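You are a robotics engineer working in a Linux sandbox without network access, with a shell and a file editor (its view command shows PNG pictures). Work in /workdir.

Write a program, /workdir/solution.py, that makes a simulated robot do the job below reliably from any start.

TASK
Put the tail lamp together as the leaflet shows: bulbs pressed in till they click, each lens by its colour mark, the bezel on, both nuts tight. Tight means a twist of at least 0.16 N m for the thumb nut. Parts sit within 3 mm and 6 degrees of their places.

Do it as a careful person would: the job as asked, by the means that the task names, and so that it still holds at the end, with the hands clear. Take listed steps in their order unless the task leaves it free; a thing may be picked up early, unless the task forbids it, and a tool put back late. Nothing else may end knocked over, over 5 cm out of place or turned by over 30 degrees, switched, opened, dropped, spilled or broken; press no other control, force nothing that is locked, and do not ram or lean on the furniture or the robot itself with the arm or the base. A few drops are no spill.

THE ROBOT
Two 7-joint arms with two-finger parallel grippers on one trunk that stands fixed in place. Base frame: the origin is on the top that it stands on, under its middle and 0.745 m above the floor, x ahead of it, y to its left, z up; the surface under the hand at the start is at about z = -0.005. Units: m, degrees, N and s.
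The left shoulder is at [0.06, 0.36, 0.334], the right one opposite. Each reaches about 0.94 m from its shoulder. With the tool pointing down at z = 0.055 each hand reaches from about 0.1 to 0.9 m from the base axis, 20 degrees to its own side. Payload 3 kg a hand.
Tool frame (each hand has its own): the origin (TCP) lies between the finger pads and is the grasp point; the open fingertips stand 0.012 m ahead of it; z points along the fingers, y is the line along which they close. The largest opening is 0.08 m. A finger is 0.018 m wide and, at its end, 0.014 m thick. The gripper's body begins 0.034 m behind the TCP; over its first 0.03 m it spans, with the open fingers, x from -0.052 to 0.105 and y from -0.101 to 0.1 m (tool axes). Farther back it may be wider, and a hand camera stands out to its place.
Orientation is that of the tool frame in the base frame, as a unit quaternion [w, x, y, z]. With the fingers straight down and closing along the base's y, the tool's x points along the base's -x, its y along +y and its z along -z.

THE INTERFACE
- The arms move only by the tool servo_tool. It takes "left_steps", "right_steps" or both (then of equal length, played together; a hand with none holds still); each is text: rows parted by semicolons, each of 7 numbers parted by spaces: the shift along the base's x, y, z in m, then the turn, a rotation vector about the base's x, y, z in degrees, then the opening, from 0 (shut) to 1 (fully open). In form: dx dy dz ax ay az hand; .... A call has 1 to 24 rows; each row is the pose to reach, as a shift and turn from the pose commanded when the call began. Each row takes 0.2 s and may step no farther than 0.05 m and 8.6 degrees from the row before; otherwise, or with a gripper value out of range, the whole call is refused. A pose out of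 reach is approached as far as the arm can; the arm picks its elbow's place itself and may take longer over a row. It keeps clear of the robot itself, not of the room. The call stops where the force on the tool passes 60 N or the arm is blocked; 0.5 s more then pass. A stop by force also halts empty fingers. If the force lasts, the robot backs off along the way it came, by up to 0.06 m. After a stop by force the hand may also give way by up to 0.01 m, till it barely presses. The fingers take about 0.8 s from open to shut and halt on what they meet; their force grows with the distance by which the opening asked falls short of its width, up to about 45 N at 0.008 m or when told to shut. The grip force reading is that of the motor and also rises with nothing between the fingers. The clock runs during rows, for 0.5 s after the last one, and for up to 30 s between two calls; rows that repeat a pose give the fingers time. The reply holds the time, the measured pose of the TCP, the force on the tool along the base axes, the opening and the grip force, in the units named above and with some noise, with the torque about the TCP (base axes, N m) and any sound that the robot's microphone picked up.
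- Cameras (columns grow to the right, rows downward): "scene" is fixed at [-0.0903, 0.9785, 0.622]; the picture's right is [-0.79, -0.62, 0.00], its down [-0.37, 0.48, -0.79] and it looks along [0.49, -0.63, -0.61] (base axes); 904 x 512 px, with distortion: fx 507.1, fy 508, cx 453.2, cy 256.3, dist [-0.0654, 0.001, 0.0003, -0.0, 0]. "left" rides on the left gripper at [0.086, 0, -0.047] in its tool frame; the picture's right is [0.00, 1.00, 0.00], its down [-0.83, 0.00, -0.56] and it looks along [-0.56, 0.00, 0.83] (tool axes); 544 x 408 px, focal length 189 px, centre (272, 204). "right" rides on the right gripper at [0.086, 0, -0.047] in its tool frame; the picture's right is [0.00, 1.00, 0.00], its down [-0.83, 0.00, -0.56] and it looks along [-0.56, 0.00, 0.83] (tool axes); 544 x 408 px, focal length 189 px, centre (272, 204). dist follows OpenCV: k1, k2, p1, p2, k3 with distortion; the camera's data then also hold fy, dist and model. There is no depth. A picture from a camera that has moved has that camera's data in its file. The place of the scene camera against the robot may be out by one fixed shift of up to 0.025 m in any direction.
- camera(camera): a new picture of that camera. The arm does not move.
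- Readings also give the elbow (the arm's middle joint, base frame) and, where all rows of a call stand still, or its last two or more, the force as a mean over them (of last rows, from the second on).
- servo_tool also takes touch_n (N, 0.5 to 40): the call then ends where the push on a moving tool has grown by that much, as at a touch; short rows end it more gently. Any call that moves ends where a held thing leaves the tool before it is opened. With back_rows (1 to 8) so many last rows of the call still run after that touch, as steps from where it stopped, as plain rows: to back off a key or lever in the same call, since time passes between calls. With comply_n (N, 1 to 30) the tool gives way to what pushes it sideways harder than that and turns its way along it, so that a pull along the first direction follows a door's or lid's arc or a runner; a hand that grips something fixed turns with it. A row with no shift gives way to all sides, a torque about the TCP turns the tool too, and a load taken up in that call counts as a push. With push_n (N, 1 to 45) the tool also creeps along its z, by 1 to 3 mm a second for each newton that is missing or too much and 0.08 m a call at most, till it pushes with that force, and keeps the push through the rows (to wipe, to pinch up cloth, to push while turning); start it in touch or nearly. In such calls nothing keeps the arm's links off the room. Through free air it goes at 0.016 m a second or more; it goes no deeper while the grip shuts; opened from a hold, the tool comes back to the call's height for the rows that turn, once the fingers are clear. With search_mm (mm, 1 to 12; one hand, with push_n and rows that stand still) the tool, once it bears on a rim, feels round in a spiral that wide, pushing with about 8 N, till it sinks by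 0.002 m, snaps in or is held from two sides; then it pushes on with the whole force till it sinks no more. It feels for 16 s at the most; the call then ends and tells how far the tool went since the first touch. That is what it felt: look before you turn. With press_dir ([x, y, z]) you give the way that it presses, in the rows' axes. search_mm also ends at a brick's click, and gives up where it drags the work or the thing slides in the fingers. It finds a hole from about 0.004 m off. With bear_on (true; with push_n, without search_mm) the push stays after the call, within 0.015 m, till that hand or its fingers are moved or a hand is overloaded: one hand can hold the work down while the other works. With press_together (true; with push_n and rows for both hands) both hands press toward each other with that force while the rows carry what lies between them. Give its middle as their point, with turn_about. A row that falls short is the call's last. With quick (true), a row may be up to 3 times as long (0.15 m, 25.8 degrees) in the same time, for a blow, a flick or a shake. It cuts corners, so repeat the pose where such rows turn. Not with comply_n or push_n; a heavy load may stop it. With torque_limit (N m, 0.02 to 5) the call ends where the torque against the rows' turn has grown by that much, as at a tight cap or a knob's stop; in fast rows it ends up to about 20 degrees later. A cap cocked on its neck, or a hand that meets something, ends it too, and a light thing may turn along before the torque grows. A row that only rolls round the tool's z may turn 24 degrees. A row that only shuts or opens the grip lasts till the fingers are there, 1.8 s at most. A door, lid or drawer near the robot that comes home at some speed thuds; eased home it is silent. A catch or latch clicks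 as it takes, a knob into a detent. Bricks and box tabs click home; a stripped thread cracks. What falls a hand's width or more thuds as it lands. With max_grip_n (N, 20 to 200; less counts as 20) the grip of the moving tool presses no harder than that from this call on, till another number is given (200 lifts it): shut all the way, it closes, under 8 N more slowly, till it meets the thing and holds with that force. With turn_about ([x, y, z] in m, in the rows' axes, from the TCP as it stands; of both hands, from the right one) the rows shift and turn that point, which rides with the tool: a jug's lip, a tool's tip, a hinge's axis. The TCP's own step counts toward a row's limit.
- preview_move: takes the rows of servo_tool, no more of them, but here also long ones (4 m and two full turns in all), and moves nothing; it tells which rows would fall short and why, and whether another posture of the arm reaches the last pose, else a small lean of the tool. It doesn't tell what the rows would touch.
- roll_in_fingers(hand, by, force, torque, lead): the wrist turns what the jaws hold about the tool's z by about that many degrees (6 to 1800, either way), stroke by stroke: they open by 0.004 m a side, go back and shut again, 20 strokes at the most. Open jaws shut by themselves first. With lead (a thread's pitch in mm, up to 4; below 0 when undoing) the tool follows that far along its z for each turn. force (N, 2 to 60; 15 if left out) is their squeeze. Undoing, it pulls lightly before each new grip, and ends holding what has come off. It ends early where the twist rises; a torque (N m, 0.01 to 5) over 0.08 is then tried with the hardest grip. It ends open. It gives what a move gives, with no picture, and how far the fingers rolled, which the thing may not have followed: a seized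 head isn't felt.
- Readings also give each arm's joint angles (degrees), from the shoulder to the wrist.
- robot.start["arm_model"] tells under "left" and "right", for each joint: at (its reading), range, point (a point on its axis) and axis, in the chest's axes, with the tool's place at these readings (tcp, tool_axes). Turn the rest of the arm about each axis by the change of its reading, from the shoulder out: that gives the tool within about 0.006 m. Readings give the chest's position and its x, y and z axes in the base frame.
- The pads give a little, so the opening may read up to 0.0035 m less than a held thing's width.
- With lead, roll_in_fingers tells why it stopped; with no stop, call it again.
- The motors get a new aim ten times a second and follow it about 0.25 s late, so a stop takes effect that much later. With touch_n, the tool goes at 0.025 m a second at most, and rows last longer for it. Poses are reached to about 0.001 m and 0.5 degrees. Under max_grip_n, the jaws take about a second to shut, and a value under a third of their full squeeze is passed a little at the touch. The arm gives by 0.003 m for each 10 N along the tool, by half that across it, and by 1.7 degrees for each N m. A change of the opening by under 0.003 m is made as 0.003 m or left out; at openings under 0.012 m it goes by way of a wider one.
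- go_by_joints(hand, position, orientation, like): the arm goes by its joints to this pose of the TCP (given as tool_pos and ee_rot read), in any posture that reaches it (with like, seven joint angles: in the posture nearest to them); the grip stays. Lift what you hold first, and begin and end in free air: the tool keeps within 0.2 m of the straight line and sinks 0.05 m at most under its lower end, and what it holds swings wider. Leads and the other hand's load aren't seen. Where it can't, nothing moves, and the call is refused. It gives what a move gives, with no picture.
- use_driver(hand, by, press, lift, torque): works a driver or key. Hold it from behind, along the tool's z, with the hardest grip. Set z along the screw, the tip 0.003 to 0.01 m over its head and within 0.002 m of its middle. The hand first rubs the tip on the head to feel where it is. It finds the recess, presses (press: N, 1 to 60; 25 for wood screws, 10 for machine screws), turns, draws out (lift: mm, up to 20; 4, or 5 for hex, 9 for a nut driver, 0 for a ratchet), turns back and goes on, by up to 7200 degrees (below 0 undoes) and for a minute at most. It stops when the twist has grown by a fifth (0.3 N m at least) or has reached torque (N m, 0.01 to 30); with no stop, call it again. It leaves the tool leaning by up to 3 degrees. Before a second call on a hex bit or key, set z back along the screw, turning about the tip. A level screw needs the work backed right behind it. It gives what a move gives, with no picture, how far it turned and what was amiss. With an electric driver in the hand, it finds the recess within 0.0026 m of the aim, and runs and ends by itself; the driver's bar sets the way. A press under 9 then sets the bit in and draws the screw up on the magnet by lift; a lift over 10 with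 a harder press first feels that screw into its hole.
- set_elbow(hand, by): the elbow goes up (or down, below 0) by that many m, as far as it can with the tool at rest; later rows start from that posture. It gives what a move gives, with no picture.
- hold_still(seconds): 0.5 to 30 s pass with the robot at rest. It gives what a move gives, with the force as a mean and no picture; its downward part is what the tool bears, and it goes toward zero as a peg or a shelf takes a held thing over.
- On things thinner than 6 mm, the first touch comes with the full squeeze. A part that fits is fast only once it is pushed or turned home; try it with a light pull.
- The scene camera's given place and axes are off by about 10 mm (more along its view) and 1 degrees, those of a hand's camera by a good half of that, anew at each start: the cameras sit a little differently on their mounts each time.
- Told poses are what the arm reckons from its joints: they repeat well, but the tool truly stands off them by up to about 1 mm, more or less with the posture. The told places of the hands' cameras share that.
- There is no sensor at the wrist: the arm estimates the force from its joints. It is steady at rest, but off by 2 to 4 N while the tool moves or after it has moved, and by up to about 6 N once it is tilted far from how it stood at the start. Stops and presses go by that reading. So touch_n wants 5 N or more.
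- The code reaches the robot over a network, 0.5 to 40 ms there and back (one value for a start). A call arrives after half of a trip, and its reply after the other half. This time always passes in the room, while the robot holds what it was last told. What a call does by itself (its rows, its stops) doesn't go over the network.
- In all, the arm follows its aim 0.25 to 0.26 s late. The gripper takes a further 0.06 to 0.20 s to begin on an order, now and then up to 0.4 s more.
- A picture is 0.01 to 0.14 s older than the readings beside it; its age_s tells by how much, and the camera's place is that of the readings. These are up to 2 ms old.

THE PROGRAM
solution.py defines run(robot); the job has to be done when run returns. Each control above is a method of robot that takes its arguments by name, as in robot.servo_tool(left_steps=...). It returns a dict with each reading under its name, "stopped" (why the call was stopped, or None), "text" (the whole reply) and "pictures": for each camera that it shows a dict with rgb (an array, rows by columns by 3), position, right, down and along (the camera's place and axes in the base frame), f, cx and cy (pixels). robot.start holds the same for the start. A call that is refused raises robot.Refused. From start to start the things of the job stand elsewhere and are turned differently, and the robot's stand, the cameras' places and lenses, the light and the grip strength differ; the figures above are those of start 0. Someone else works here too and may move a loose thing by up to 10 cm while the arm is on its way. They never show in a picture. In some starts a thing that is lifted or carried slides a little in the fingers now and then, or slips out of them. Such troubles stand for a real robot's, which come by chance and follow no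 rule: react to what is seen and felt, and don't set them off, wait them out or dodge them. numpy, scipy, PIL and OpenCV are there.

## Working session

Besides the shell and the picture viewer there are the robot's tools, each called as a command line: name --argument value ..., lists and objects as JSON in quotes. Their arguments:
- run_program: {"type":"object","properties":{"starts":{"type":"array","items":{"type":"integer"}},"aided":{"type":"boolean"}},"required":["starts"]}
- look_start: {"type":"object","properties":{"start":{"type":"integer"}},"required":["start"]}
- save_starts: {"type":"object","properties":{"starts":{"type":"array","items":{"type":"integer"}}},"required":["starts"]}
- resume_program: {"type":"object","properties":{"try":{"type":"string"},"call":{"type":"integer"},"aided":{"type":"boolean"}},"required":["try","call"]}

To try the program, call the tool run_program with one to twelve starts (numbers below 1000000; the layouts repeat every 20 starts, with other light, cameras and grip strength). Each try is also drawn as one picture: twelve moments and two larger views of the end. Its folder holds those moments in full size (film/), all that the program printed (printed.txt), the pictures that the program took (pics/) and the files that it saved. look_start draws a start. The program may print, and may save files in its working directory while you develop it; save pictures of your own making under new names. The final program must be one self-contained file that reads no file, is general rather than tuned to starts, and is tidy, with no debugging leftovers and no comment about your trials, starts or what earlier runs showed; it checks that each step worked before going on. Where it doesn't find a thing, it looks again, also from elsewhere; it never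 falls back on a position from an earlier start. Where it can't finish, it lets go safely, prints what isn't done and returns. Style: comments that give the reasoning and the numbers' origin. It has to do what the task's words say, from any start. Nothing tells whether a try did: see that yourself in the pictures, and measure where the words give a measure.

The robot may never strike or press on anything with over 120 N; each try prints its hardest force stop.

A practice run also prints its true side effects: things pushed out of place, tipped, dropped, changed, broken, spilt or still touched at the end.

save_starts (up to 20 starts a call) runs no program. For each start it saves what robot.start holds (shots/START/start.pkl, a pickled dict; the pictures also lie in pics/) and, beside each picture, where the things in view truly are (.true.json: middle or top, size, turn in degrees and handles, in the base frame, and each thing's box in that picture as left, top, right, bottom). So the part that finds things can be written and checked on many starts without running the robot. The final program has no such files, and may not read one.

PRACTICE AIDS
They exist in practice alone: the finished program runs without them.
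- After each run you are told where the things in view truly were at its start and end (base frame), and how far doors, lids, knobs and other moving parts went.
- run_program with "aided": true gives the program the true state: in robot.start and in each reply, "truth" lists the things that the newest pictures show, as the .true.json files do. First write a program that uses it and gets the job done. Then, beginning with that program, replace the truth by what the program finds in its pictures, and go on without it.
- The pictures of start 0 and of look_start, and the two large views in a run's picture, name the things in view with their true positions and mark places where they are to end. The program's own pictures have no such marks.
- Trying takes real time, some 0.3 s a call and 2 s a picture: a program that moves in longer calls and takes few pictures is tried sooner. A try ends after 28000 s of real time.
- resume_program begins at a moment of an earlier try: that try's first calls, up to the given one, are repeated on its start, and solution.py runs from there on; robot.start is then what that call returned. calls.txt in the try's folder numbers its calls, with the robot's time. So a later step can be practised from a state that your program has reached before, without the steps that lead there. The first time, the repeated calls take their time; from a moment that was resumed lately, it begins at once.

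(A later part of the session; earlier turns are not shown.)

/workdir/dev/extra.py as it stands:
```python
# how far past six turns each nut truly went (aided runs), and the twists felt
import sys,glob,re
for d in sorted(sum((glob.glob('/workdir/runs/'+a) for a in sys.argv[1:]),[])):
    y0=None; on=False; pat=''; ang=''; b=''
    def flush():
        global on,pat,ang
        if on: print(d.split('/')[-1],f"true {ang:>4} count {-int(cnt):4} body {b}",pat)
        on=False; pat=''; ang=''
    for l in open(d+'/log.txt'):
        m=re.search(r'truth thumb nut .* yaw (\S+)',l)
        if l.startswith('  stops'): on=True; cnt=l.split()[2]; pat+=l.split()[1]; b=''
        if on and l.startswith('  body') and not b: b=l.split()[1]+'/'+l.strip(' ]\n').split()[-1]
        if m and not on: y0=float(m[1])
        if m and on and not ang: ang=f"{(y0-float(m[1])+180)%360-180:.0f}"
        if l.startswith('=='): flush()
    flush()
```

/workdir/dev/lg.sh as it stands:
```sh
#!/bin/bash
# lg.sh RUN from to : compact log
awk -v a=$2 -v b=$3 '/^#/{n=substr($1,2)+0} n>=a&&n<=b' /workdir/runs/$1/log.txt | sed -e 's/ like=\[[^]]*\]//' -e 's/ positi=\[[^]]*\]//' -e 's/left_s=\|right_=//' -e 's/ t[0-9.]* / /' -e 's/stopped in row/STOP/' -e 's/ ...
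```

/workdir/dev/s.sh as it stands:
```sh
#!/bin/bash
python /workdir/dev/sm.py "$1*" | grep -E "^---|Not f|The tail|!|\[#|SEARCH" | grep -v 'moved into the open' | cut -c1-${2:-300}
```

run_program --starts '[401,409,411,413,417,419]' --aided true

```text
start 401: the program ran to its end; ended at 1356 s after 852 calls; force stops 0; side effects: none; picture: runs/065_start401/film.png
truly, at the start (base frame, m): lamp body middle [0.275, 0.348, 0.01], turned 146.0 degrees; orange lens middle [0.341, 0.556, 0.019], turned -83.0 degrees; red lens middle [0.322, 0.725, 0.019], turned -83.0 degrees; white lens middle [0.341, 0.642, 0.019], turned -83.0 degrees; chrome bezel middle [0.375, -0.016, 0.006], turned 8.0 degrees; pearl bulb middle [0.251, 0.719, 0.007], turned -129.0 degrees; pearl bulb middle [0.198, 0.668, 0.007], turned 43.0 degrees; pearl bulb middle [0.18, 0.606, 0.007], turned 54.0 degrees; thumb nut middle [0.248, 0.532, 0.004], turned -83.0 degrees; thumb nut middle [0.365, -0.093, 0.004], turned -82.0 degrees; tail lamp leaflet middle [0.575, 0.305, 0.124], turned -81.0 degrees; black parts tray middle [0.379, -0.046, -0.002], turned -82.0 degrees; black parts tray middle [0.291, 0.636, -0.002], turned -83.0 degrees
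truly, at the end (base frame, m): lamp body middle [0.317, 0.349, 0.01], turned 111.0 degrees; orange lens middle [0.337, 0.297, 0.031], turned 77.0 degrees; red lens middle [0.317, 0.349, 0.031], turned 57.0 degrees; white lens middle [0.296, 0.402, 0.031], turned 27.0 degrees; chrome bezel middle [0.316, 0.349, 0.014], turned -69.0 degrees; thumb nut middle [0.278, 0.45, 0.027], turned -108.0 degrees; thumb nut middle [0.356, 0.249, 0.027], turned -62.0 degrees; black parts tray middle [0.291, 0.636, -0.002], turned -83.0 degrees; tail lamp leaflet middle [0.575, 0.305, 0.124], turned -81.0 degrees
calls 852 shots 68 cpu 35

start 409: the program ran to its end; ended at 662 s after 454 calls; force stops 0; side effects: none; picture: runs/065_start409/film.png
truly, at the start (base frame, m): lamp body middle [0.312, 0.223, 0.015], turned 44.0 degrees; orange lens middle [0.314, 0.548, 0.024], turned -82.0 degrees; red lens middle [0.291, 0.716, 0.024], turned -82.0 degrees; white lens middle [0.312, 0.633, 0.024], turned -82.0 degrees; chrome bezel middle [0.323, -0.033, 0.011], turned 11.0 degrees; pearl bulb middle [0.207, 0.688, 0.012], turned 7.0 degrees; pearl bulb middle [0.204, 0.649, 0.021], turned -82.0 degrees; pearl bulb middle [0.245, 0.599, 0.012], turned 115.0 degrees; thumb nut middle [0.242, 0.457, 0.005], turned -6.0 degrees; thumb nut middle [0.318, -0.11, 0.009], turned -79.0 degrees; tail lamp leaflet middle [0.577, 0.242, 0.129], turned -80.0 degrees; black parts tray middle [0.263, 0.626, 0.003], turned -82.0 degrees; black parts tray middle [0.329, -0.062, 0.003], turned -79.0 degrees
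truly, at the end (base frame, m): lamp body middle [0.312, 0.223, 0.015], turned 43.0 degrees; orange lens middle [0.314, 0.548, 0.024], turned -82.0 degrees; red lens middle [0.291, 0.716, 0.024], turned -82.0 degrees; white lens middle [0.312, 0.633, 0.024], turned -82.0 degrees; chrome bezel middle [0.323, -0.033, 0.011], turned 11.0 degrees; pearl bulb middle [0.207, 0.688, 0.012], turned 7.0 degrees; pearl bulb middle [0.204, 0.649, 0.021], turned -82.0 degrees; pearl bulb middle [0.245, 0.599, 0.012], turned 115.0 degrees; thumb nut middle [0.242, 0.457, 0.005], turned -6.0 degrees; thumb nut middle [0.318, -0.11, 0.009], turned -79.0 degrees; black parts tray middle [0.263, 0.626, 0.003], turned -82.0 degrees; red t-shirt middle [0.366, -0.297, 0.025], its own corners (two of the hem, then the upper outer ends) [[0.388, -0.305, 0.002], [0.358, -0.295, 0.053], [0.266, -0.309, 0.001], [0.46, -0.282, 0.001]], the middle of its top edge [0.263, -0.224, 0.004], 23% lying open
calls 454 shots 72 cpu 101

start 411: the program ran to its end; ended at 1276 s after 816 calls; force stops 0; side effects: none; picture: runs/065_start411/film.png
truly, at the start (base frame, m): lamp body middle [0.283, 0.148, 0.018], turned 22.0 degrees; orange lens middle [0.357, 0.359, 0.027], turned -85.0 degrees; red lens middle [0.343, 0.528, 0.027], turned -85.0 degrees; white lens middle [0.36, 0.444, 0.027], turned -85.0 degrees; chrome bezel middle [0.329, -0.208, 0.014], turned 2.0 degrees; pearl bulb middle [0.285, 0.555, 0.015], turned 28.0 degrees; pearl bulb middle [0.255, 0.503, 0.015], turned 32.0 degrees; pearl bulb middle [0.297, 0.394, 0.015], turned 86.0 degrees; thumb nut middle [0.236, 0.318, 0.012], turned -57.0 degrees; thumb nut middle [0.312, -0.284, 0.012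], turned -88.0 degrees; tail lamp leaflet middle [0.586, 0.053, 0.132], turned -85.0 degrees; black parts tray middle [0.31, 0.44, 0.006], turned -85.0 degrees; black parts tray middle [0.33, -0.238, 0.006], turned -88.0 degrees
truly, at the end (base frame, m): lamp body middle [0.283, 0.148, 0.018], turned 22.0 degrees; orange lens middle [0.231, 0.128, 0.039], turned -174.0 degrees; red lens middle [0.283, 0.149, 0.039], turned 165.0 degrees; white lens middle [0.335, 0.169, 0.039], turned 165.0 degrees; chrome bezel middle [0.283, 0.148, 0.022], turned -158.0 degrees; thumb nut middle [0.383, 0.189, 0.035], turned -13.0 degrees; thumb nut middle [0.183, 0.108, 0.035], turned 23.0 degrees; red t-shirt middle [0.354, -0.472, 0.028], its own corners (two of the hem, then the upper outer ends) [[0.376, -0.482, 0.005], [0.346, -0.47, 0.056], [0.253, -0.48, 0.004], [0.449, -0.462, 0.004]], the middle of its top edge [0.255, -0.394, 0.007], 23% lying open; shallow basket middle [0.354, -0.459, 0.024], turned 5.0 degrees; black parts tray middle [0.31, 0.44, 0.006], turned -85.0 degrees
calls 816 shots 81 cpu 46

start 413: the program ran to its end; ended at 1680 s after 1096 calls; force stops 0; side effects: none; picture: runs/065_start413/film.png
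truly, at the start (base frame, m): lamp body middle [0.309, 0.364, 0.012], turned -171.0 degrees; orange lens middle [0.314, 0.56, 0.021], turned -80.0 degrees; red lens middle [0.284, 0.727, 0.021], turned -80.0 degrees; white lens middle [0.309, 0.645, 0.021], turned -80.0 degrees; chrome bezel middle [0.32, 0.001, 0.008], turned 18.0 degrees; pearl bulb middle [0.172, 0.734, 0.008], turned 31.0 degrees; pearl bulb middle [0.159, 0.687, 0.008], turned 98.0 degrees; pearl bulb middle [0.166, 0.611, 0.008], turned 75.0 degrees; thumb nut middle [0.202, 0.503, 0.006], turned 53.0 degrees; thumb nut middle [0.324, -0.076, 0.006], turned -72.0 degrees; black parts tray middle [0.329, -0.027, 0.0], turned -72.0 degrees; tail lamp leaflet middle [0.568, 0.337, 0.126], turned -80.0 degrees; black parts tray middle [0.26, 0.636, 0.0], turned -80.0 degrees; red t-shirt middle [0.394, -0.268, 0.022], its own corners (two of the hem, then the upper outer ends) [[0.417, -0.274, -0.001], [0.386, -0.266, 0.05], [0.295, -0.285, -0.002], [0.488, -0.247, -0.002]], the middle of its top edge [0.288, -0.2, 0.001], 23% lying open; shallow basket middle [0.393, -0.255, 0.018], turned 10.0 degrees
truly, at the end (base frame, m): lamp body middle [0.311, 0.331, 0.012], turned -119.0 degrees; orange lens middle [0.338, 0.38, 0.033], turned -170.0 degrees; red lens middle [0.311, 0.331, 0.033], turned -52.0 degrees; white lens middle [0.284, 0.282, 0.033], turned -19.0 degrees; chrome bezel middle [0.311, 0.332, 0.016], turned -119.0 degrees; thumb nut middle [0.259, 0.237, 0.029], turned -99.0 degrees; thumb nut middle [0.363, 0.426, 0.029], turned 78.0 degrees; black parts tray middle [0.26, 0.636, 0.0], turned -80.0 degrees; tail lamp leaflet middle [0.568, 0.337, 0.126], turned -80.0 degrees
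calls 1096 shots 103 cpu 75

start 417: the program ran to its end; ended at 1319 s after 822 calls; force stops 0; side effects: none; picture: runs/065_start417/film.png
truly, at the start (base frame, m): lamp body middle [0.295, 0.29, 0.014], turned 155.0 degrees; orange lens middle [0.323, 0.559, 0.023], turned -80.0 degrees; red lens middle [0.292, 0.726, 0.023], turned -80.0 degrees; white lens middle [0.317, 0.644, 0.023], turned -80.0 degrees; chrome bezel middle [0.408, -0.004, 0.01], turned 5.0 degrees; pearl bulb middle [0.159, 0.731, 0.01], turned 23.0 degrees; pearl bulb middle [0.236, 0.642, 0.01], turned 176.0 degrees; pearl bulb middle [0.184, 0.561, 0.01], turned 177.0 degrees; thumb nut middle [0.195, 0.505, 0.008], turned 55.0 degrees; thumb nut middle [0.395, -0.081, 0.008], turned -85.0 degrees; tail lamp leaflet middle [0.577, 0.306, 0.128], turned -83.0 degrees; black parts tray middle [0.268, 0.635, 0.002], turned -80.0 degrees; black parts tray middle [0.411, -0.034, 0.002], turned -85.0 degrees; grommets box middle [0.125, 0.664, -0.133], turned -82.0 degrees; plug caps box middle [0.189, 0.671, -0.132], turned -86.0 degrees; toy coupe box middle [0.254, 0.68, -0.13], turned -81.0 degrees
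truly, at the end (base frame, m): lamp body middle [0.351, 0.288, 0.014], turned 120.0 degrees; orange lens middle [0.378, 0.239, 0.035], turned -70.0 degrees; red lens middle [0.351, 0.288, 0.035], turned -11.0 degrees; white lens middle [0.323, 0.336, 0.035], turned 48.0 degrees; chrome bezel middle [0.351, 0.287, 0.018], turned 120.0 degrees; thumb nut middle [0.298, 0.381, 0.031], turned -125.0 degrees; thumb nut middle [0.404, 0.194, 0.031], turned -58.0 degrees; black parts tray middle [0.268, 0.635, 0.002], turned -80.0 degrees; red t-shirt middle [0.367, -0.287, 0.024], its own corners (two of the hem, then the upper outer ends) [[0.39, -0.295, 0.0], [0.36, -0.285, 0.052], [0.268, -0.298, 0.0], [0.462, -0.272, 0.0]], the middle of its top edge [0.266, -0.213, 0.002], 23% lying open; tail lamp leaflet middle [0.577, 0.306, 0.128], turned -83.0 degrees
calls 822 shots 71 cpu 34

start 419: the program ran to its end; ended at 1151 s after 730 calls; force stops 0; side effects: none; picture: runs/065_start419/film.png
truly, at the start (base frame, m): lamp body middle [0.324, 0.169, 0.011], turned -129.0 degrees; orange lens middle [0.449, 0.381, 0.02], turned -94.0 degrees; red lens middle [0.461, 0.551, 0.02], turned -94.0 degrees; white lens middle [0.465, 0.466, 0.02], turned -94.0 degrees; chrome bezel middle [0.362, -0.181, 0.007], turned -10.0 degrees; pearl bulb middle [0.314, 0.581, 0.007], turned -74.0 degrees; pearl bulb middle [0.3, 0.467, 0.007], turned 161.0 degrees; pearl bulb middle [0.358, 0.438, 0.017], turned -94.0 degrees; thumb nut middle [0.353, 0.375, 0.005], turned -94.0 degrees; black parts tray middle [0.415, 0.469, -0.001], turned -94.0 degrees; black parts tray middle [0.357, -0.211, -0.001], turned -100.0 degrees
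truly, at the end (base frame, m): lamp body middle [0.324, 0.169, 0.011], turned -129.0 degrees; orange lens middle [0.359, 0.213, 0.032], turned -176.0 degrees; red lens middle [0.324, 0.17, 0.032], turned -175.0 degrees; white lens middle [0.289, 0.126, 0.032], turned 165.0 degrees; chrome bezel middle [0.324, 0.169, 0.015], turned -129.0 degrees; thumb nut middle [0.256, 0.086, 0.028], turned -176.0 degrees; red t-shirt middle [0.297, -0.44, 0.021], its own corners (two of the hem, then the upper outer ends) [[0.317, -0.453, -0.002], [0.29, -0.435, 0.049], [0.197, -0.427, -0.003], [0.393, -0.447, -0.003]], the middle of its top edge [0.215, -0.344, 0.0], 23% lying open; black parts tray middle [0.415, 0.469, -0.001], turned -94.0 degrees; shallow basket middle [0.3, -0.427, 0.017], turned -6.0 degrees
calls 730 shots 64 cpu 31
```

```bash
cd /workdir && python dev/extra.py '065*'; dev/s.sh 065
```

```text
065_start401 true   11 count   23 body 0.9/0.1 ..................!1,..!-3,..4,3,15,17,8,23,34,
065_start401 true   16 count   34 body 0.9/-0.2 ..!-1,....................3,8,-8,-6,11,21,20,30,41,
065_start411 true   20 count   22 body 0.88/-0.1 .....!-1,.................-3,13,-10,24,39,28,50,
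065_start411 true   18 count   17 body 0.88/0.3 .......................-1,4,10,22,27,45,
065_start413 true   12 count   17 body 0.87/-0. ...!2,...!3,...!1,!0,...!-2,.........6,3,18,24,34,27,
065_start413 true      count   41 body  .!1,!1,.!0,...!1,....!2,...!2,....!1,...!2,..-2,0,0,3,7,6,21,16,22,33,
065_start413 true    7 count   70 body 0.83/0.1 12,11,22,31,53,
065_start417 true   13 count   21 body 0.84/-0.1 .........!-1,..............1,0,11,19,18,34,19,
065_start417 true   20 count   16 body 0.84/-0.4 ..........!0,..!0,.!-1,.....!-1,!-2,...2,11,23,18,23,39,
065_start419 true   14 count   11 body 0.87/-0.2 ...!0,......!-1,!0,!-1,.!-1,...!1,....!-1,...-1,5,13,20,64,
065_start419 true   13 count   22 body 0.85/-0.1 .!-1,.!1,...!1,.......!0,.......!2,..8,-1,13,35,9,26,19,
--- 065_start401
thumb: g6.6 r0.55 h84 h84 s5.7..................!1,..!-3,..4,3,15,17,8,23,34, F86/0.3
thumb: g6.4 r0.26 h82 h79 s6.0..!-1,....................3,8,-8,-6,11,21,20,30,41, F74/0.3
The tail lamp is assembled.
--- 065_start409
bulb: g6.4 r0.29 [#47 LEFT TOOL] !#50 the left hand was held up on its way.
bulb: F3/4.4 g6.4 r0.29 [#103 LEFT TOOL] !#106 the left hand was held up on its way.
bulb: F0/8.1 g6.4 r0.29 [#159 LEFT TOOL] !#162 the left hand was held up on its way.
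bulb: F0/4.7 g6.4 r0.29 [#215 LEFT TOOL] !#218 the left hand was held up on its way.
bulb: F4/4.4 g6.4 r0.29 [#271 LEFT TOOL] !#274 the left hand was held up on its way.
bulb: F0/5.3 g6.4 r0.29 [#328 LEFT TOOL] !#331 the left hand was held up on its way.
bulb: F0/8.7 g6.4 r0.29 [#384 LEFT TOOL] !#387 the left hand was held up on its way.
bulb: F2/4.5 g6.4 r0.29 [#440 LEFT TOOL] !#443 the left hand was held up on its way.
Not finished: 1 white lens not fitted, 1 red lens not fitted, 1 orange lens not fitted, 1 bezel not fitted, 2 thumb nut not fitted, 3 bulb not fitted.
--- 065_start411
thumb: g6.6 r0.69 h78 h81 s5.3.....!-1,.................-3,13,-10,24,39,28,50, F0/0.4 F81/1.1
The tail lamp is assembled.
--- 065_start413
bulb: g6.4 r0.25 [#48 LEFT TOOL] !#51 the left hand was held up on its way.
bulb: fo0.3 !#189 the bulb is not where it was.
red: g6.4 r0.43 [#466 LEFT TOOL] !#479 the red lens has slipped out of the fingers.
thumb: g6.6 r0.51 h79 h82 s5.8...!2,...!3,...!1,!0,...!-2,.........6,3,18,24,34,27, F65/0.3
thumb: g-3.7 r0.20 h77[0.0, -0.2, 14.3, -0.4, 0.1] h84[-0.2, 0.3, 14.3, -0.6, 0.1] s5.7.!1,!1,.!0,...!1,....!2,...!2,....!1,...!2,..-2,0,0,3,7,6,21,16,22,33, [#1026 reach] [#1027 reach] !#1027 the left hand was held up on its way. [#1029 reach]
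The tail lamp is assembled.
--- 065_start417
bezel: g3.3 r0.50 h75 h83 h57[-0.0, -0.2, 1.5, -0.1, -0.1] s27.1 s5.2 s5.2 SEARCH[5.3, 2.5, -5.2] s5.3 h77 h82 h55[0.0, -0.1, 1.7, 0.0, -0.3] s26.2 s4.7 F56/0.3
thumb: g6.6 r0.55 h85 h89 s6.0.........!-1,..............1,0,11,19,18,34,19, F79/0.3
thumb: g5.5 r0.20 h80 h89 s5.9..........!0,..!0,.!-1,.....!-1,!-2,...2,11,23,18,23,39, F70/0.4
The tail lamp is assembled.
--- 065_start419
thumb: g6.6 r0.67 h77 h85 s6.0...!0,......!-1,!0,!-1,.!-1,...!1,....!-1,...-1,5,13,20,64, F81/0.1
thumb: g6.6 r0.29 h73 h84 s5.9.!-1,.!1,...!1,.......!0,.......!2,..8,-1,13,35,9,26,19, F74/0.2
The tail lamp is assembled.
```

```bash
cd /workdir && dev/lg.sh 065_start409 34 54 260; echo; dev/lg.sh 065_start409 100 108 260; echo; dev/lg.sh 065_start413 44 54 260; echo; dev/lg.sh 065_start413 1020 1036 300
```

```text
#34 go_by l -> [0.2246 0.1564 0.1194] F[-0.1 0.3 -1.5] Tz-0.16 g0.0802/0.1 q[3 9 54 150 161 -26 -44]  
#35 go_by l -> [0.2927 0.2333 0.1199] F[-0.3 -0.5 -1.4] Tz-0.18 g0.0802/0.0 q[-24 10 58 150 160 -26 -84]  
#36 l 1x[0.0198 -0.0108 -0.0083 0 0 -0 0.98] -> [0.3127 0.2231 0.1116] F[-0.9 -0.1 0.4] Tz-0.11 g0.0802/0.1 q[-18 15 53 146 154 -27 -77]  
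#38 shot 7
  follow 0.85 [ 0.1  0.1 -0.1]
  grasp 6.4 0.0 False [  0.288 -28.565  72.5  ]
#39 l 1x[0.0001 0.0001 0 0 -0 0.01 0.98] -> [0.3125 0.223 0.1117] F[-0.3 0.0 -0.1] Tz0.0 g0.0802/0.0 q[-18 15 53 146 153 -27 -77]  
#40 l 1x[0 0 0 0 0 0 0.98] max_gr=30 -> [0.3125 0.223 0.1117] F[-0.3 0.1 -0.2] Tz0.0 g0.0802/0.0 q[-18 15 53 146 153 -27 -77]  
#41 l 20x[0 0 -0.0581 0 0 0 0.98] touch_=6 -> [0.3124 0.2227 0.0538] F[0.9 0.8 -0.4] Tz-0.14 g0.0802/0.0 q[1 22 38 148 138 -20 -59]  
#43 shot 8
  follow 0.83 [-0.4  0.1 -0.6]
    truth lamp body [0.312, 0.223, 0.015] err [ 0.2 -0.4 -0.4] tilt 0 0.1 yaw 44.0 43.9
#44 l 1x[-0.0004 0.0001 0 0 0 0 0.98] -> [0.3125 0.2227 0.0539] F[0.9 0.9 -0.4] Tz-0.14 g0.0802/0.2 q[1 22 38 148 138 -20 -59]  
#45 l 12x[0 0 -0.0335 0 0 0 0.98] touch_=6 -> [0.3123 0.2225 0.0205] F[-0.5 0.0 0.7] Tz-0.06 g0.0802/0.0 q[14 25 26 148 130 -14 -50]  
#46 l 1x[0 0 0 0 0 0 0] max_gr=30 -> [0.3122 0.2224 0.0202] F[-0.3 0.7 0.7] Tz0.06 g0.0619/26.4 q[14 25 26 148 130 -14 -50]  
#47 l 3x[0 0 0.01 0 0 0 0] -> [0.3121 0.2233 0.0308] F[0.2 0.3 0.1] Tz-0.18 g0.0498/0.1 q[11 24 29 148 132 -16 -51] STOP 3 (left hand): the held thing left the tool;  
#48 l 5x[0 0 -0.015 0 0 0 0] touch_=10 -> [0.3122 0.223 0.0265] F[-0.1 -0.1 -3.1] Tz-0.43 g0.0391/25.6 q[12 25 28 148 130 -15 -50] STOP 4 changed  
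#49 l 1x[0 0 0 0 0 0 0.61] max_gr=30 -> [0.3122 0.223 0.0265] F[0.9 0.5 -0.2] Tz-0.31 g0.049/0.0 q[12 25 28 148 130 -15 -50]  
#50 l 5x[0 0 0.0852 0 0 0 0.61] -> [0.312 0.2229 0.1125] F[0.9 -0.2 -0.8] Tz-0.21 g0.049/0.0 q[-20 15 57 147 151 -28 -74]  
Setback: the left hand was held up on its way.
#52 l 1x[-0.0191 0.0104 0.0083 -0.04 0.11 -0 0.61] -> [0.2928 0.2331 0.1213] F[0.6 -0.5 -0.1] Tz-0.18 g0.049/0.0 q[-28 11 63 150 158 -26 -81]  
#53 go_by l -> [0.2233 0.151 0.1203] F[0.9 0.3 -1.3] Tz-0.04 g0.049/0.1 q[2 9 55 150 162 -26 -87]  
#54 go_by l -> [0.2895 0.1598 0.1162] F[0.7 -0.4 0.0] Tz-0.11 g0.049/0.1 q[8 7 48 152 140 -20 -82]  

#100 l 1x[-0.0001 0.0001 0 0 0 0 0.98] -> [0.3121 0.223 0.0542] F[-0.3 0.1 0.1] Tz-0.04 g0.0783/0.1 q[3 21 34 147 141 -19 -62]  
#101 l 12x[0 0 -0.0332 0 0 0 0.98] touch_=6 -> [0.3115 0.2227 0.0202] F[-0.4 0.4 -0.1] Tz-0.05 g0.0783/0.1 q[16 25 23 147 134 -13 -54]  
#102 l 1x[0 0 0 0 0 0 0] max_gr=30 -> [0.3116 0.2226 0.0203] F[0.2 1.0 -0.2] Tz0.04 g0.0619/25.7 q[16 25 23 147 134 -13 -54]  
#103 l 3x[0 0 0.01 0 0 0 0] -> [0.3119 0.2225 0.0308] F[1.2 0.3 -0.8] Tz-0.05 g0.0498/0.1 q[12 24 27 147 135 -16 -55] STOP 3 (left hand): the held thing left the tool;  
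#104 l 5x[0 0 -0.015 0 0 0 0] touch_=10 -> [0.3122 0.2229 0.0249] F[0.3 0.0 -1.8] Tz0.05 g0.0391/24.5 q[15 25 25 147 134 -14 -54] STOP 4 changed  
#105 l 1x[0 0 0 0 0 0 0.61] max_gr=30 -> [0.3119 0.2225 0.0254] F[-0.4 -0.2 0.2] Tz-0.16 g0.0494/0.1 q[15 25 25 147 134 -15 -54]  
#106 l 5x[0 0 0.0868 0 0 0 0.61] -> [0.3116 0.2222 0.1119] F[1.4 0.2 -1.0] Tz-0.21 g0.0494/0.1 q[-16 15 52 146 153 -27 -77]  
Setback: the left hand was held up on its way.
#108 l 1x[-0.0193 0.0105 0.0083 -0.11 -0.04 0 0.61] -> [0.2932 0.2327 0.1209] F[0.7 -0.2 -0.1] Tz-0.1 g0.0494/0.1 q[-23 10 58 150 160 -26 -84]  

#44 l 1x[-0.0001 0 0 0 0 0 0.98] -> [0.3081 0.3638 0.0501] F[-3.6 2.0 -0.7] Tz0.04 g0.08/0.1 q[22 17 -36 156 -134 -14 -48]  
#45 l 12x[0 0 -0.0331 0 0 0 0.98] touch_=6 -> [0.3079 0.3639 0.017] F[-1.8 0.4 -1.3] Tz0.25 g0.08/0.1 q[-2 21 -13 156 -129 -6 -57]  
#46 l 1x[0 0 0 0 0 0 0] max_gr=30 -> [0.3079 0.3639 0.017] F[-1.9 1.1 -1.4] Tz0.18 g0.0619/29.7 q[-2 21 -13 156 -129 -6 -57]  
#47 l 3x[0 0 0.01 0 0 0 0] -> [0.3088 0.3642 0.0297] F[-1.7 1.5 -19.7] Tz0.11 g0.0619/29.6 q[8 19 -23 156 -128 -9 -56]  
#48 l 13x[0.0004 -0.0399 0.0002 0.06 0.01 49.98 0] -> [0.3084 0.3257 0.0272] F[-1.5 0.7 0.2] Tz0.12 g0.0418/0.1 q[14 17 -24 162 -103 -7 -29] STOP 13 (left hand): the held thing left the tool; 
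#49 l 5x[0 0 -0.0148 0 0 0 0] touch_=10 -> [0.3069 0.3259 0.0282] F[-4.6 3.3 16.0] Tz0.12 g0.0239/0.1 q[14 17 -24 163 -103 -7 -29] STOP 1 changed  
#50 l 1x[0 0 0 0 0 0 0.42] max_gr=30 -> [0.3074 0.3258 0.0282] F[-1.4 0.3 2.8] Tz0.09 g0.0342/0.0 q[14 17 -25 163 -103 -7 -29]  
#51 l 4x[0 0 0.0799 0 0 0 0.42] -> [0.3084 0.3258 0.1069] F[-1.8 1.2 -0.6] Tz0.01 g0.0344/0.0 q[76 20 -81 157 -134 -28 10]  
Setback: the left hand was held up on its way.
#53 l 1x[0.0141 -0.0019 0.0119 -0.1 -0.05 0 0.42] -> [0.3227 0.3234 0.1194] F[-1.1 0.5 0.0] Tz0.01 g0.0344/0.1 q[78 22 -83 154 -135 -32 13]  
#54 go_by l -> [0.223 0.1508 0.1196] F[-1.0 3.0 -1.2] Tz0.04 g0.0344/0.1 q[100 9 -53 150 -163 -26 45]  

#1020 l 1x[0 0 0 0 0 0 0] max_gr=45 -> [0.2595 0.2371 0.0366] F[1.7 1.4 0.8] Tz0.14 g0.0227/39.6 q[25 14 26 165 105 -7 -13]  
#1021 l 3x[0 0 -0 -0 -0 -6 0] -> [0.2596 0.2371 0.0366] F[4.0 -0.7 0.3] Tz0.37 g0.0229/40.3 q[28 14 24 166 104 -6 -17]  
#1022 l 1x[0 0 0 0 0 0 0.38] max_gr=30 -> [0.2596 0.237 0.0365] F[-1.5 0.5 0.6] Tz0.15 g0.0309/0.0 q[28 14 24 166 104 -6 -17]  
  stops 22, -35
#1023 l 1x[0 0 0 0 0 0 0] max_gr=45 -> [0.2595 0.2371 0.0365] F[-5.6 -0.4 8.4] Tz0.28 g0.0227/39.5 q[28 14 24 166 104 -6 -17]  
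#1024 l 3x[0 0 -0 -0 0 -6 0] -> [0.2598 0.2368 0.0363] F[1.5 -2.8 4.8] Tz0.4 g0.0229/39.6 q[30 13 22 166 103 -5 -22]  
#1025 l 1x[0 0 0 0 0 0 0.38] max_gr=30 -> [0.2598 0.2368 0.0362] F[-0.9 0.0 0.8] Tz0.07 g0.0309/0.0 q[30 14 22 166 103 -6 -22]  
  stops 33, -41
#1026 l 4x[0 0 0.0703 0 0 0 0.38] -> [0.2591 0.2375 0.0468] F[-0.3 0.8 0.9] Tz0.08 g0.0309/0.0 q[38 7 14 174 78 -2 3]  left hand out of reach, approached as far as the arm can: row 1 (row 1: joint 4 at its end (1 is at the shoulder); short by 0.007 m and 0.0 degrees)
#1027 l 5x[-0.0001 0 0.0596 0.16 -0.04 32.24 0.38] -> [0.2592 0.2371 0.0489] F[-0.5 0.9 1.1] Tz0.03 g0.0309/0.1 q[57 6 -4 174 79 0 5]  left hand out of reach, approached as far as the arm can: row 1 (row 1: joint 4 at its end (1 is at the shoulder); short by 0.01 m and 5.0 degrees)
Setback: the left hand was held up on its way.
#1029 l 3x[0 0 0.0575 0 0 0 0.38] -> [0.2592 0.2369 0.0497] F[-0.5 1.3 1.2] Tz-0.03 g0.0309/0.1 q[67 6 -13 174 79 1 5]  left hand out of reach, approached as far as the arm can: row 1 (row 1: joint 4 at its end (1 is at the shoulder); short by 0.018 m and 0.0 degrees)
#1030 l 5x[0.0858 -0.053 0.0753 0.08 0.14 -0 0.38] -> [0.3455 0.184 0.1253] F[0.2 1.2 0.2] Tz0.16 g0.0309/0.0 q[141 46 -94 162 70 50 15]  
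#1031 go_by l -> [0.2268 0.7019 0.24] F[-2.2 -0.7 1.8] Tz0.08 g0.0309/0.0 q[-59 -6 -4 138 -2 74 -2]  
#1033 shot 94
#1034 go_by l -> [0.3927 0.5434 0.2398] F[-1.2 0.5 1.0] Tz0.2 g0.0309/0.0 q[-32 -6 4 138 -1 74 -3]  
#1036 shot 95
```

```bash
cd /workdir && cat src/c_view.py src/d_calib.py src/e_find.py
```

```text
# ---------------------------------------------------------------- pictures

def sample(image, uv):
    """Interpolated pixel values at uv (any shape that ends in 2)."""
    flat = np.clip(uv.reshape(-1, 2), -1000, 2000).astype(np.float32)
    count = len(flat)
    flat = np.resize(flat, (count // 1024 + 1, 1024, 2))
    values = cv2.remap(image, flat, None, cv2.INTER_LINEAR, borderMode=cv2.BORDER_REPLICATE)
    return values.reshape(-1, *image.shape[2:])[:count].reshape(uv.shape[:-1] + image.shape[2:])


def is_mat(rgb):
    red, green, blue = np.moveaxis(rgb, -1, 0)
    return (green > 1.12 * red + 2) & (green > 0.93 * blue)


class View:
    """A hand camera's picture with the camera's and the tool's pose."""

    def __init__(self, picture, tool, gap, correction, cast):
        self.rgb = cv2.GaussianBlur(np.float32(picture["rgb"] / cast), (0, 0), 0.7)
        self.told = Pose(picture["position"], np.c_[picture["right"], picture["down"], picture["along"]])
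        self.focal = picture["f"]
        # The told centre counts from the picture's corner, indices from a pixel's middle.
        self.centre = np.array([picture["cx"], picture["cy"]]) - 0.5
        self.tool, self.gap = tool, gap
        self.correct(correction)

    def correct(self, correction):
        """Place the camera, and mask the picture's border and the hand itself."""
        self.camera = self.told * correction
        self.clear = np.zeros(self.rgb.shape[:2], np.uint8)
        self.clear[3:-3, 3:-3] = 1
        self.hide([self.tool((finger + Y * self.gap / 2) * [1, side, 1]) for side in (-1, 1) for finger in FINGER])
        self.clear[int(self.project(self.tool(PALM_EDGE))[1]):] = 0

    def hide(self, convex_pieces):
        for points in convex_pieces:
            ahead = points[self.camera.local(points)[:, 2] > 0.01]
            if len(ahead):
                outline = cv2.convexHull(np.int32(self.project(ahead).round()))
                cv2.fillConvexPoly(self.clear, outline, 0)
                cv2.polylines(self.clear, [outline], True, 0, 3)

    def without(self, things):
        """The same view with these things masked."""
        view = copy.copy(self)
        view.clear = self.clear.copy()
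        view.hide([thing.pose(solid) for thing in things for solid in thing.kind.solids])
        return view

    def project(self, points):
        local = self.camera.local(points)
        return local[..., :2] / np.maximum(local[..., 2:], 0.005) * self.focal + self.centre

    def shows(self, uv):
        return sample(self.clear, uv) > 0

    def sees_foot(self, pose):
        return pose.local(self.camera.p)[2] < 0

    def on_level(self, uv, z):
        """Where the rays through these pixels meet the height z."""
        rays = np.c_[(uv - self.centre) / self.focal, np.ones(len(uv))] @ self.camera.R.T
        return self.camera.p + rays * ((z - self.camera.p[2]) / np.minimum(rays[:, 2:], -1e-3))

    def trace(self, pose, edge):
        """The rows of an edge that are in sight, with their pixels and their normals in the picture."""
        uv = self.project(pose(edge[:, :3]))
        along = unit(self.project(pose(edge[:, :3] + 1e-4 * edge[:, 3:])) - uv)
        seen = self.shows(uv)
        return edge[seen], uv[seen], along[seen, ::-1] * [1, -1]


def colour_steps(image, uv, normals, reach):
    """Along each pixel's normal, every half pixel: the contrast of a step in colour there, and its exact offset."""
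    steps = np.arange(-reach - 1, reach + 1.1, 0.5)
    lines = uv[:, None] + steps[:, None] * normals[:, None]
    along = normals[:, None, ::-1] * [1, -1]
    colours = sample(image, np.stack([lines - along, lines, lines + along])).mean(0)
    change = colours[:, 2:] - colours[:, :-2]
    # A change of hue counts threefold: shadows hardly make one.
    grey = change.mean(2, keepdims=True)
    slope = np.linalg.norm(grey + 3 * (change - grey), axis=2) / (colours.mean((1, 2))[:, None] + 40)
    before, middle, after = slope[:, :-2], slope[:, 1:-1], slope[:, 2:]
    to_crest = 0.25 * (after - before) / np.maximum(2 * middle - before - after, 1e-9)
    return middle * ((middle >= before) & (middle > after)), steps[2:-2] + np.clip(to_crest, -0.25, 0.25)


def clarity(contrast):
    """From 0 for the pictures' grain to 1 for a plain edge."""
    return np.clip(contrast / 0.08 - 0.25, 0, 1)


def find_edges(image, uv, normals, reach):
    """For each pixel: how far along its normal the nearest clear step in colour lies, and its clarity."""
    contrasts, offsets = colour_steps(image, uv, normals, reach)
    best = np.arange(len(uv)), np.argmax(contrasts * np.exp(-(offsets / reach) ** 2), 1)
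    return offsets[best], clarity(contrasts[best])


def outlines(kind, pose, view):
    """The edges along which this view sees the shape's pieces end, less what the shape hides itself."""
    edges = [NO_EDGES]
    for piece in kind.pieces[::-1 if view.sees_foot(pose) else 1]:
        uv = np.float32(view.project(pose(piece)))
        hull = cv2.convexHull(uv, returnPoints=False).ravel()
        loop = np.r_[hull, hull[0]]
        sides = np.diff(uv[loop], axis=0)
        outward = unit(sides)[:, ::-1] * [1, -1]
        limits = (uv[hull] * outward).sum(1) + 1
        edges = [edge[(view.project(pose(edge[:, :3])) @ outward.T > limits).any(1)] for edge in edges]
        run = np.r_[0, np.cumsum(np.linalg.norm(sides, axis=1))]
        stations = np.linspace(0, run[-1], int(np.clip(4 * np.sqrt(run[-1]), 12, 150)), endpoint=False)
        before, at, after = (np.transpose([np.interp((stations + ahead) % run[-1], run, c) for c in piece[loop].T])
                             for ahead in (-0.5, 0, 0.5))
        edges.append(np.c_[at, unit(after - before)])
    return np.vstack(edges)


def probe(kind, pose, views, play, measure, reach):
    """Measure across the shape's edges in all views. First comes how far each part of the play moves each edge."""
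    found = []
    for view in views:
        on_face = kind.foot_edges if view.sees_foot(pose) else kind.edges
        edge, uv, normals = view.trace(pose, np.vstack([on_face, outlines(kind, pose, view)]))
        if len(edge) > 5:
            slopes = [100 * ((view.project(pose.moved(nudge)(edge[:, :3])) - uv) * normals).sum(1)
                      for nudge in np.diag(play) / 100]
            found.append((np.transpose(slopes), *measure(view.rgb, uv, normals, reach)))
    return [np.concatenate(column) for column in zip(*found)] or (np.zeros((1, 6)), np.zeros(1), np.zeros(1))


SCATTER = np.random.default_rng(0).normal(size=(400, 6)) * np.linspace(0, 1, 400)[:, None] ** 0.25


def fit(kind, pose, views, play, reach=8):
    """Pull a shape onto the edges in the views; play says by how much each part of a twist may be off.

    Returns the pose and the share of the shape's edges that the pictures bear out.
    """
    first, step = pose, np.zeros(6)
    # A search over the whole play comes first, or the shape may lock on to a neighbouring edge.
    slopes, contrasts, _ = probe(kind, pose, views, play, colour_steps, reach)
    if not slopes.any():
        return pose, 0.0
    rewards = np.pad(ndimage.gaussian_filter1d(clarity(contrasts), 2, mode="constant"), ((0, 0), (1, 1)))
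    for spread in (0.8, 0.3, 0.1):
        trials = step + spread * SCATTER
        cells = np.int32(np.clip(2 * (trials @ slopes.T + reach) + 1.5, 0, 4 * reach + 2))
        step = trials[np.argmax(rewards[np.arange(len(slopes)), cells].mean(1) - 0.002 * (trials ** 2).sum(1))]
    for reach in (2, 1.5, 1.5):
        pose = pose.moved(step * play)
        slopes, offsets, strengths = probe(kind, pose, views, play, find_edges, reach)
        used, step = first.twist_to(pose) / play, np.zeros(6)
        for tolerance in (2, 1, 1):
            weights = strengths / (1 + ((offsets - slopes @ step) / tolerance) ** 2) ** 2
            step = np.linalg.solve(slopes.T * weights @ slopes + np.eye(6), slopes.T * weights @ offsets - used)
    return pose.moved(step * play), np.mean(strengths * np.exp(-(offsets - slopes @ step) ** 2))


# ---------------------------------------------------------------- calibration

GRID = 0.05  # the cutting mat's squares


def colour_cast(views):
    """The camera's tint, read off the palest things in sight: the leaflet, the fingers."""
    pixels = np.vstack([view.rgb[::3, ::3].reshape(-1, 3) for view in views])
    pixels = pixels[pixels.max(1) < 245]
    palest = pixels[pixels.min(1) >= np.percentile(pixels.min(1), 93)]
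    return np.median(palest / palest.mean(1, keepdims=True), 0)


def grid_pixels(view):
    """Pixels on the middle of the mat's pale lines, and the heading of the line at each."""
    mat = cv2.erode(is_mat(cv2.blur(view.rgb, (5, 5))) & view.clear, np.ones((9, 9)))
    grey = np.log(view.rgb.mean(2) + 10)
    du, dv, duu, duv, dvv = (ndimage.gaussian_filter(grey, 1.5, order)
                             for order in ((0, 1), (1, 0), (0, 2), (1, 1), (2, 0)))
    bend = np.maximum(np.hypot((duu - dvv) / 2, duv) - (duu + dvv) / 2, 1e-9)
    angle = np.arctan2(2 * duv, duu - dvv) / 2
    to_crest = (dv * np.cos(angle) - du * np.sin(angle)) / bend
    found = np.nonzero(mat & (bend > 0.003) & (abs(to_crest) < 0.5))
    along = np.c_[np.cos(angle[found]), np.sin(angle[found])]
    uv = np.transpose(found[::-1]) + along[:, ::-1] * [-1, 1] * to_crest[found][:, None]
    places = view.on_level(uv, 0)
    near = flat_distance(places, view.camera.p) < 0.35
    return uv[near], heading((view.on_level(uv + along, 0) - places)[near].T)


def calibrate(views):
    """From views with the hand open: how the camera truly sits on its mount, and the table's height.

    The finger pads fix its place against the tool; the mat's grid fixes its tilt and the height.
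    """
    mounts = [view.tool.inverse() * view.told for view in views]
    mount = mounts[0].moved(np.mean([mounts[0].twist_to(other) for other in mounts], 0))
    # In the mean picture the fingers stay sharp while the room behind them fades.
    hand = copy.copy(views[0])
    hand.rgb, hand.camera, hand.clear = np.mean([view.rgb for view in views], 0), mount, np.ones_like(hand.clear)
    _, _, normals = hand.trace(Pose(), PAD_EDGES)
    shifts = np.mgrid[-16:17, -16:17, -20:21:2].reshape(3, -1).T / 1000
    uv = hand.project(PAD_EDGES[:, :3] - (shifts @ mount.R.T)[:, None])
    grey = np.log(hand.rgb.mean(2) + 10)
    steps = sample(grey, uv + 1.5 * normals) - sample(grey, uv - 1.5 * normals)
    best = np.argmax(np.sqrt(abs(steps.reshape(len(uv), -1, 8).mean(2))).sum(1))
    pad_pixels = uv[best] + normals * find_edges(hand.rgb, uv[best], normals, 3)[0][:, None]

    lines = [grid_pixels(view) for view in views]
    grid_yaw = np.angle(sum(np.exp(4j * np.radians(headings)).sum() for _, headings in lines), deg=True) / 4
    families = {quarter: [uv[abs(wrap(2 * (headings - grid_yaw - quarter))) < 20] for uv, headings in lines]
                for quarter in (0, 90)}

    def misfit(values):  # in pixels
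        correction, (table, yaw, roll) = Pose().moved(values[:6]), values[6:]
        hand.camera = Pose(R=turn(UP, roll)) * mount * correction  # the last joint's reading is a little off
        errors = [2 * ((hand.project(PAD_EDGES[:, :3]) - pad_pixels) * normals).sum(1)] * 20  # they count most
        for view in views:
            view.camera = view.told * correction
        for quarter, family in families.items():
            places = np.vstack([view.on_level(pixels, table) for view, pixels in zip(views, family)])
            phases = np.exp(2j * np.pi / GRID * places @ turn(UP, yaw + quarter) @ Y)
            errors.append(np.angle(phases * phases.sum().conj()) * GRID / (2 * np.pi) * hand.focal / hand.told.p[2])
        return np.concatenate(errors)

    values = np.r_[shifts[best], 0, 0, 0, -0.005, grid_yaw, 0]
    for tolerance in (2, 0.3):
        values = least_squares(misfit, values, loss="cauchy", f_scale=tolerance, x_scale="jac", max_nfev=25).x
    if np.median(abs(misfit(values))) > 0.8:
        raise Setback("the camera could not be calibrated")
    return Pose().moved(values[:6]), values[6]


# ---------------------------------------------------------------- finding things

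CELL = 0.002
# The part of the table that the left hand can work on, as a map.
MAP = np.dstack(np.mgrid[0:0.72:CELL, -0.42:0.9:CELL])


def from_above(view, z, cells=MAP):
    """The view as a map of whatever lies at height z, and how steeply it sees each cell."""
    uv = view.project(np.dstack([cells, np.full(cells.shape[:2], z)]))
    steepness = np.cos(np.arctan2(flat_distance(cells, view.camera.p), view.camera.p[2] - z))
    return sample(view.rgb, uv), np.float32(steepness * view.shows(uv))


def mat_area(views, table):
    """The map's cells that lie over the cutting mat, less a margin: the table's rim has the nuts' colour."""
    green = sum((2.0 * is_mat(rgb) - 1) * steepness ** 10 for rgb, steepness in (from_above(view, table) for view in views))
    patches, _ = ndimage.label(ndimage.binary_opening(green > 0, iterations=3))
    cells = np.argwhere((patches > 0) & (np.bincount(patches.ravel())[patches] > (0.1 / CELL) ** 2))
    area = cv2.fillConvexPoly(np.zeros(green.shape, np.uint8), cv2.convexHull(np.int32(cells[:, ::-1])), 1)
    return ndimage.binary_erosion(area, iterations=5)


def likely_places(kind, views, table, count, area=True):
    """Where, and turned how, the map looks most like the kind does from above."""
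    maps, steepness = zip(*(from_above(view, table + kind.rests[0][1] + kind.inside[0, 2] + 0.002) for view in views))
    weights = np.array(steepness) ** 10 + 1e-9
    likeness = cv2.GaussianBlur(np.float32(np.average(kind.likeness(np.array(maps)), 0, weights)), (0, 0), 1)
    half = int(np.linalg.norm(kind.outside, axis=1).max() / CELL) + 2
    scores, yaws = np.zeros((2, *likeness.shape), np.float32)
    for yaw in kind.yaws:
        stencil = np.zeros((2 * half + 1, 2 * half + 1), np.float32)
        for points, sign in ((kind.inside, 1), (kind.outside, -1)):
            np.add.at(stencil, tuple(np.int32((turn(UP, yaw) @ points.T)[:2] / CELL + half + 0.5)), sign / len(points))
        score = cv2.filter2D(likeness, -1, stencil) * (np.max(steepness, 0) > 0.6)
        scores, yaws = np.maximum(score, scores), np.where(score > scores, yaw, yaws)
    peaks = np.nonzero((scores == ndimage.maximum_filter(scores, 15)) & (scores > 0.12) & area)
    return [(MAP[peaks][i], yaws[peaks][i], scores[peaks][i]) for i in np.argsort(-scores[peaks])[:count]]


def best_views(views, point, count=3):
    showing = [view for view in views if view.shows(view.project(point))]
    return sorted(showing, key=lambda view: np.linalg.norm(view.camera.p - point))[:count]


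def play(across, up, tilt, yaw):
    return np.array([across, across, up, tilt, tilt, yaw])


def with_base_found(bulb, views, within):
    """Turn a lying bulb so that its base covers the bright, yellowish streak beside the ball.

    The base mirrors the tray at its outline, so edges tell little about it.
    """
    poses = [bulb.turned(yaw) for yaw in sorted(range(-within, within, 3), key=abs)]
    points = np.array([[(0, y, -z) for z in (16, 19, 22, 25)] for y in (-11, 11, -5, -2.5, 0, 2.5, 5)]) / 1000
    streak = 0
    for view in views:
        uv = view.project(np.array([pose(points) for pose in poses]))
        logs = np.log(sample(view.rgb, uv) + 15)
        tone = 4 * logs[..., 0] - 3 * logs[..., 2]
        rays = unit(np.array([pose(points[4]) for pose in poses]) - view.camera.p)
        past_ball = np.linalg.norm(np.cross(rays, bulb.p - view.camera.p), axis=-1) > 0.0135
        streak = streak + (tone[:, 2:].mean(1) - tone[:, :2].mean(1)) * past_ball * view.shows(uv[:, 4])
    return poses[np.argmax(streak.mean(1) + streak.min(1))]


def stands_out(kind, pose, views):
    """The share of its surroundings that a thing at this pose beats in its own colour."""
    shares = []
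    for view in views:
        rim = outlines(kind, pose, view)[:, :3]
        inside = kind.sole if pose.axis[2] < -0.9 else kind.inside
        outside = rim + 0.005 * unit(rim) if kind.is_round else kind.outside
        pixels = (view.project(pose(points)) for points in (inside, outside))
        within, beside = (kind.likeness(sample(view.rgb, uv))[view.shows(uv)] for uv in pixels)
        if len(within) and len(beside):
            shares.append(np.mean(np.percentile(within, 30) > beside + 0.15))
    return np.mean(sorted(shares)[-2:]) if shares else 0.0


def pose_at(kind, place, yaw, views, ground):
    """The way of lying at this place that the views bear out best, and how well (0 to 1)."""
    trials = []
    for rank, (tilt, height) in enumerate(kind.rests):
        point = np.r_[place, ground + height]
        near = best_views(views, point)
        for way in range(0, 360, 45) if tilt % 180 and kind is not BULB else [yaw]:
            pose = Pose(point, turn(UP, way) @ turn(Y, tilt))
            if kind in LENSES:  # the map smears a tall thing out along the line of sight
                pose, _ = fit(kind, pose, near, play(0.01, 0.0005, 0.1, 10), reach=14)
            if kind is BEZEL:  # it may lie across other things, so the ground says little of its height
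                pose, _ = fit(kind, pose, near, play(0.005, 0.008, 6, 2), reach=14)
                point = pose.p
            pose, support = fit(kind.outline, pose, near, play(0.004, 0.003, 0.3, 20 if kind.is_round else 2))
            share, afloat = stands_out(kind, pose, near), max(abs(pose.p[2] - point[2]) - 0.0015, 0)
            merit = support * min(share, 0.75) - 0.01 * rank - 40 * afloat
            trials.append((merit, support * share - 12 * afloat, pose, point, near))
    _, score, pose, point, near = max(trials, key=lambda trial: trial[0])
    if abs(pose.p[2] - point[2]) < 0.003:  # the ground tells its height better than distant views do
        pose = fit(kind.outline, pose.at_height(point[2]), near, play(0.002, 0.0001, 0.1, 1))[0]
    if kind is BULB and near and pose.axis[2] < 0.9:
        pose = with_base_found(pose, near, 180)
    # A glimpse between the masks proves little: together the views have to show the whole thing.
    in_sight = sum(view.shows(view.project(pose(kind.outside))).mean() for view in near)
    # Among the many ways that a toppled part can lie, one fits any blob somewhat.
    return pose, score * min(in_sight, 1) ** 2 - 0.08 * (kind is not BULB and pose.axis[2] < 0.9)
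```

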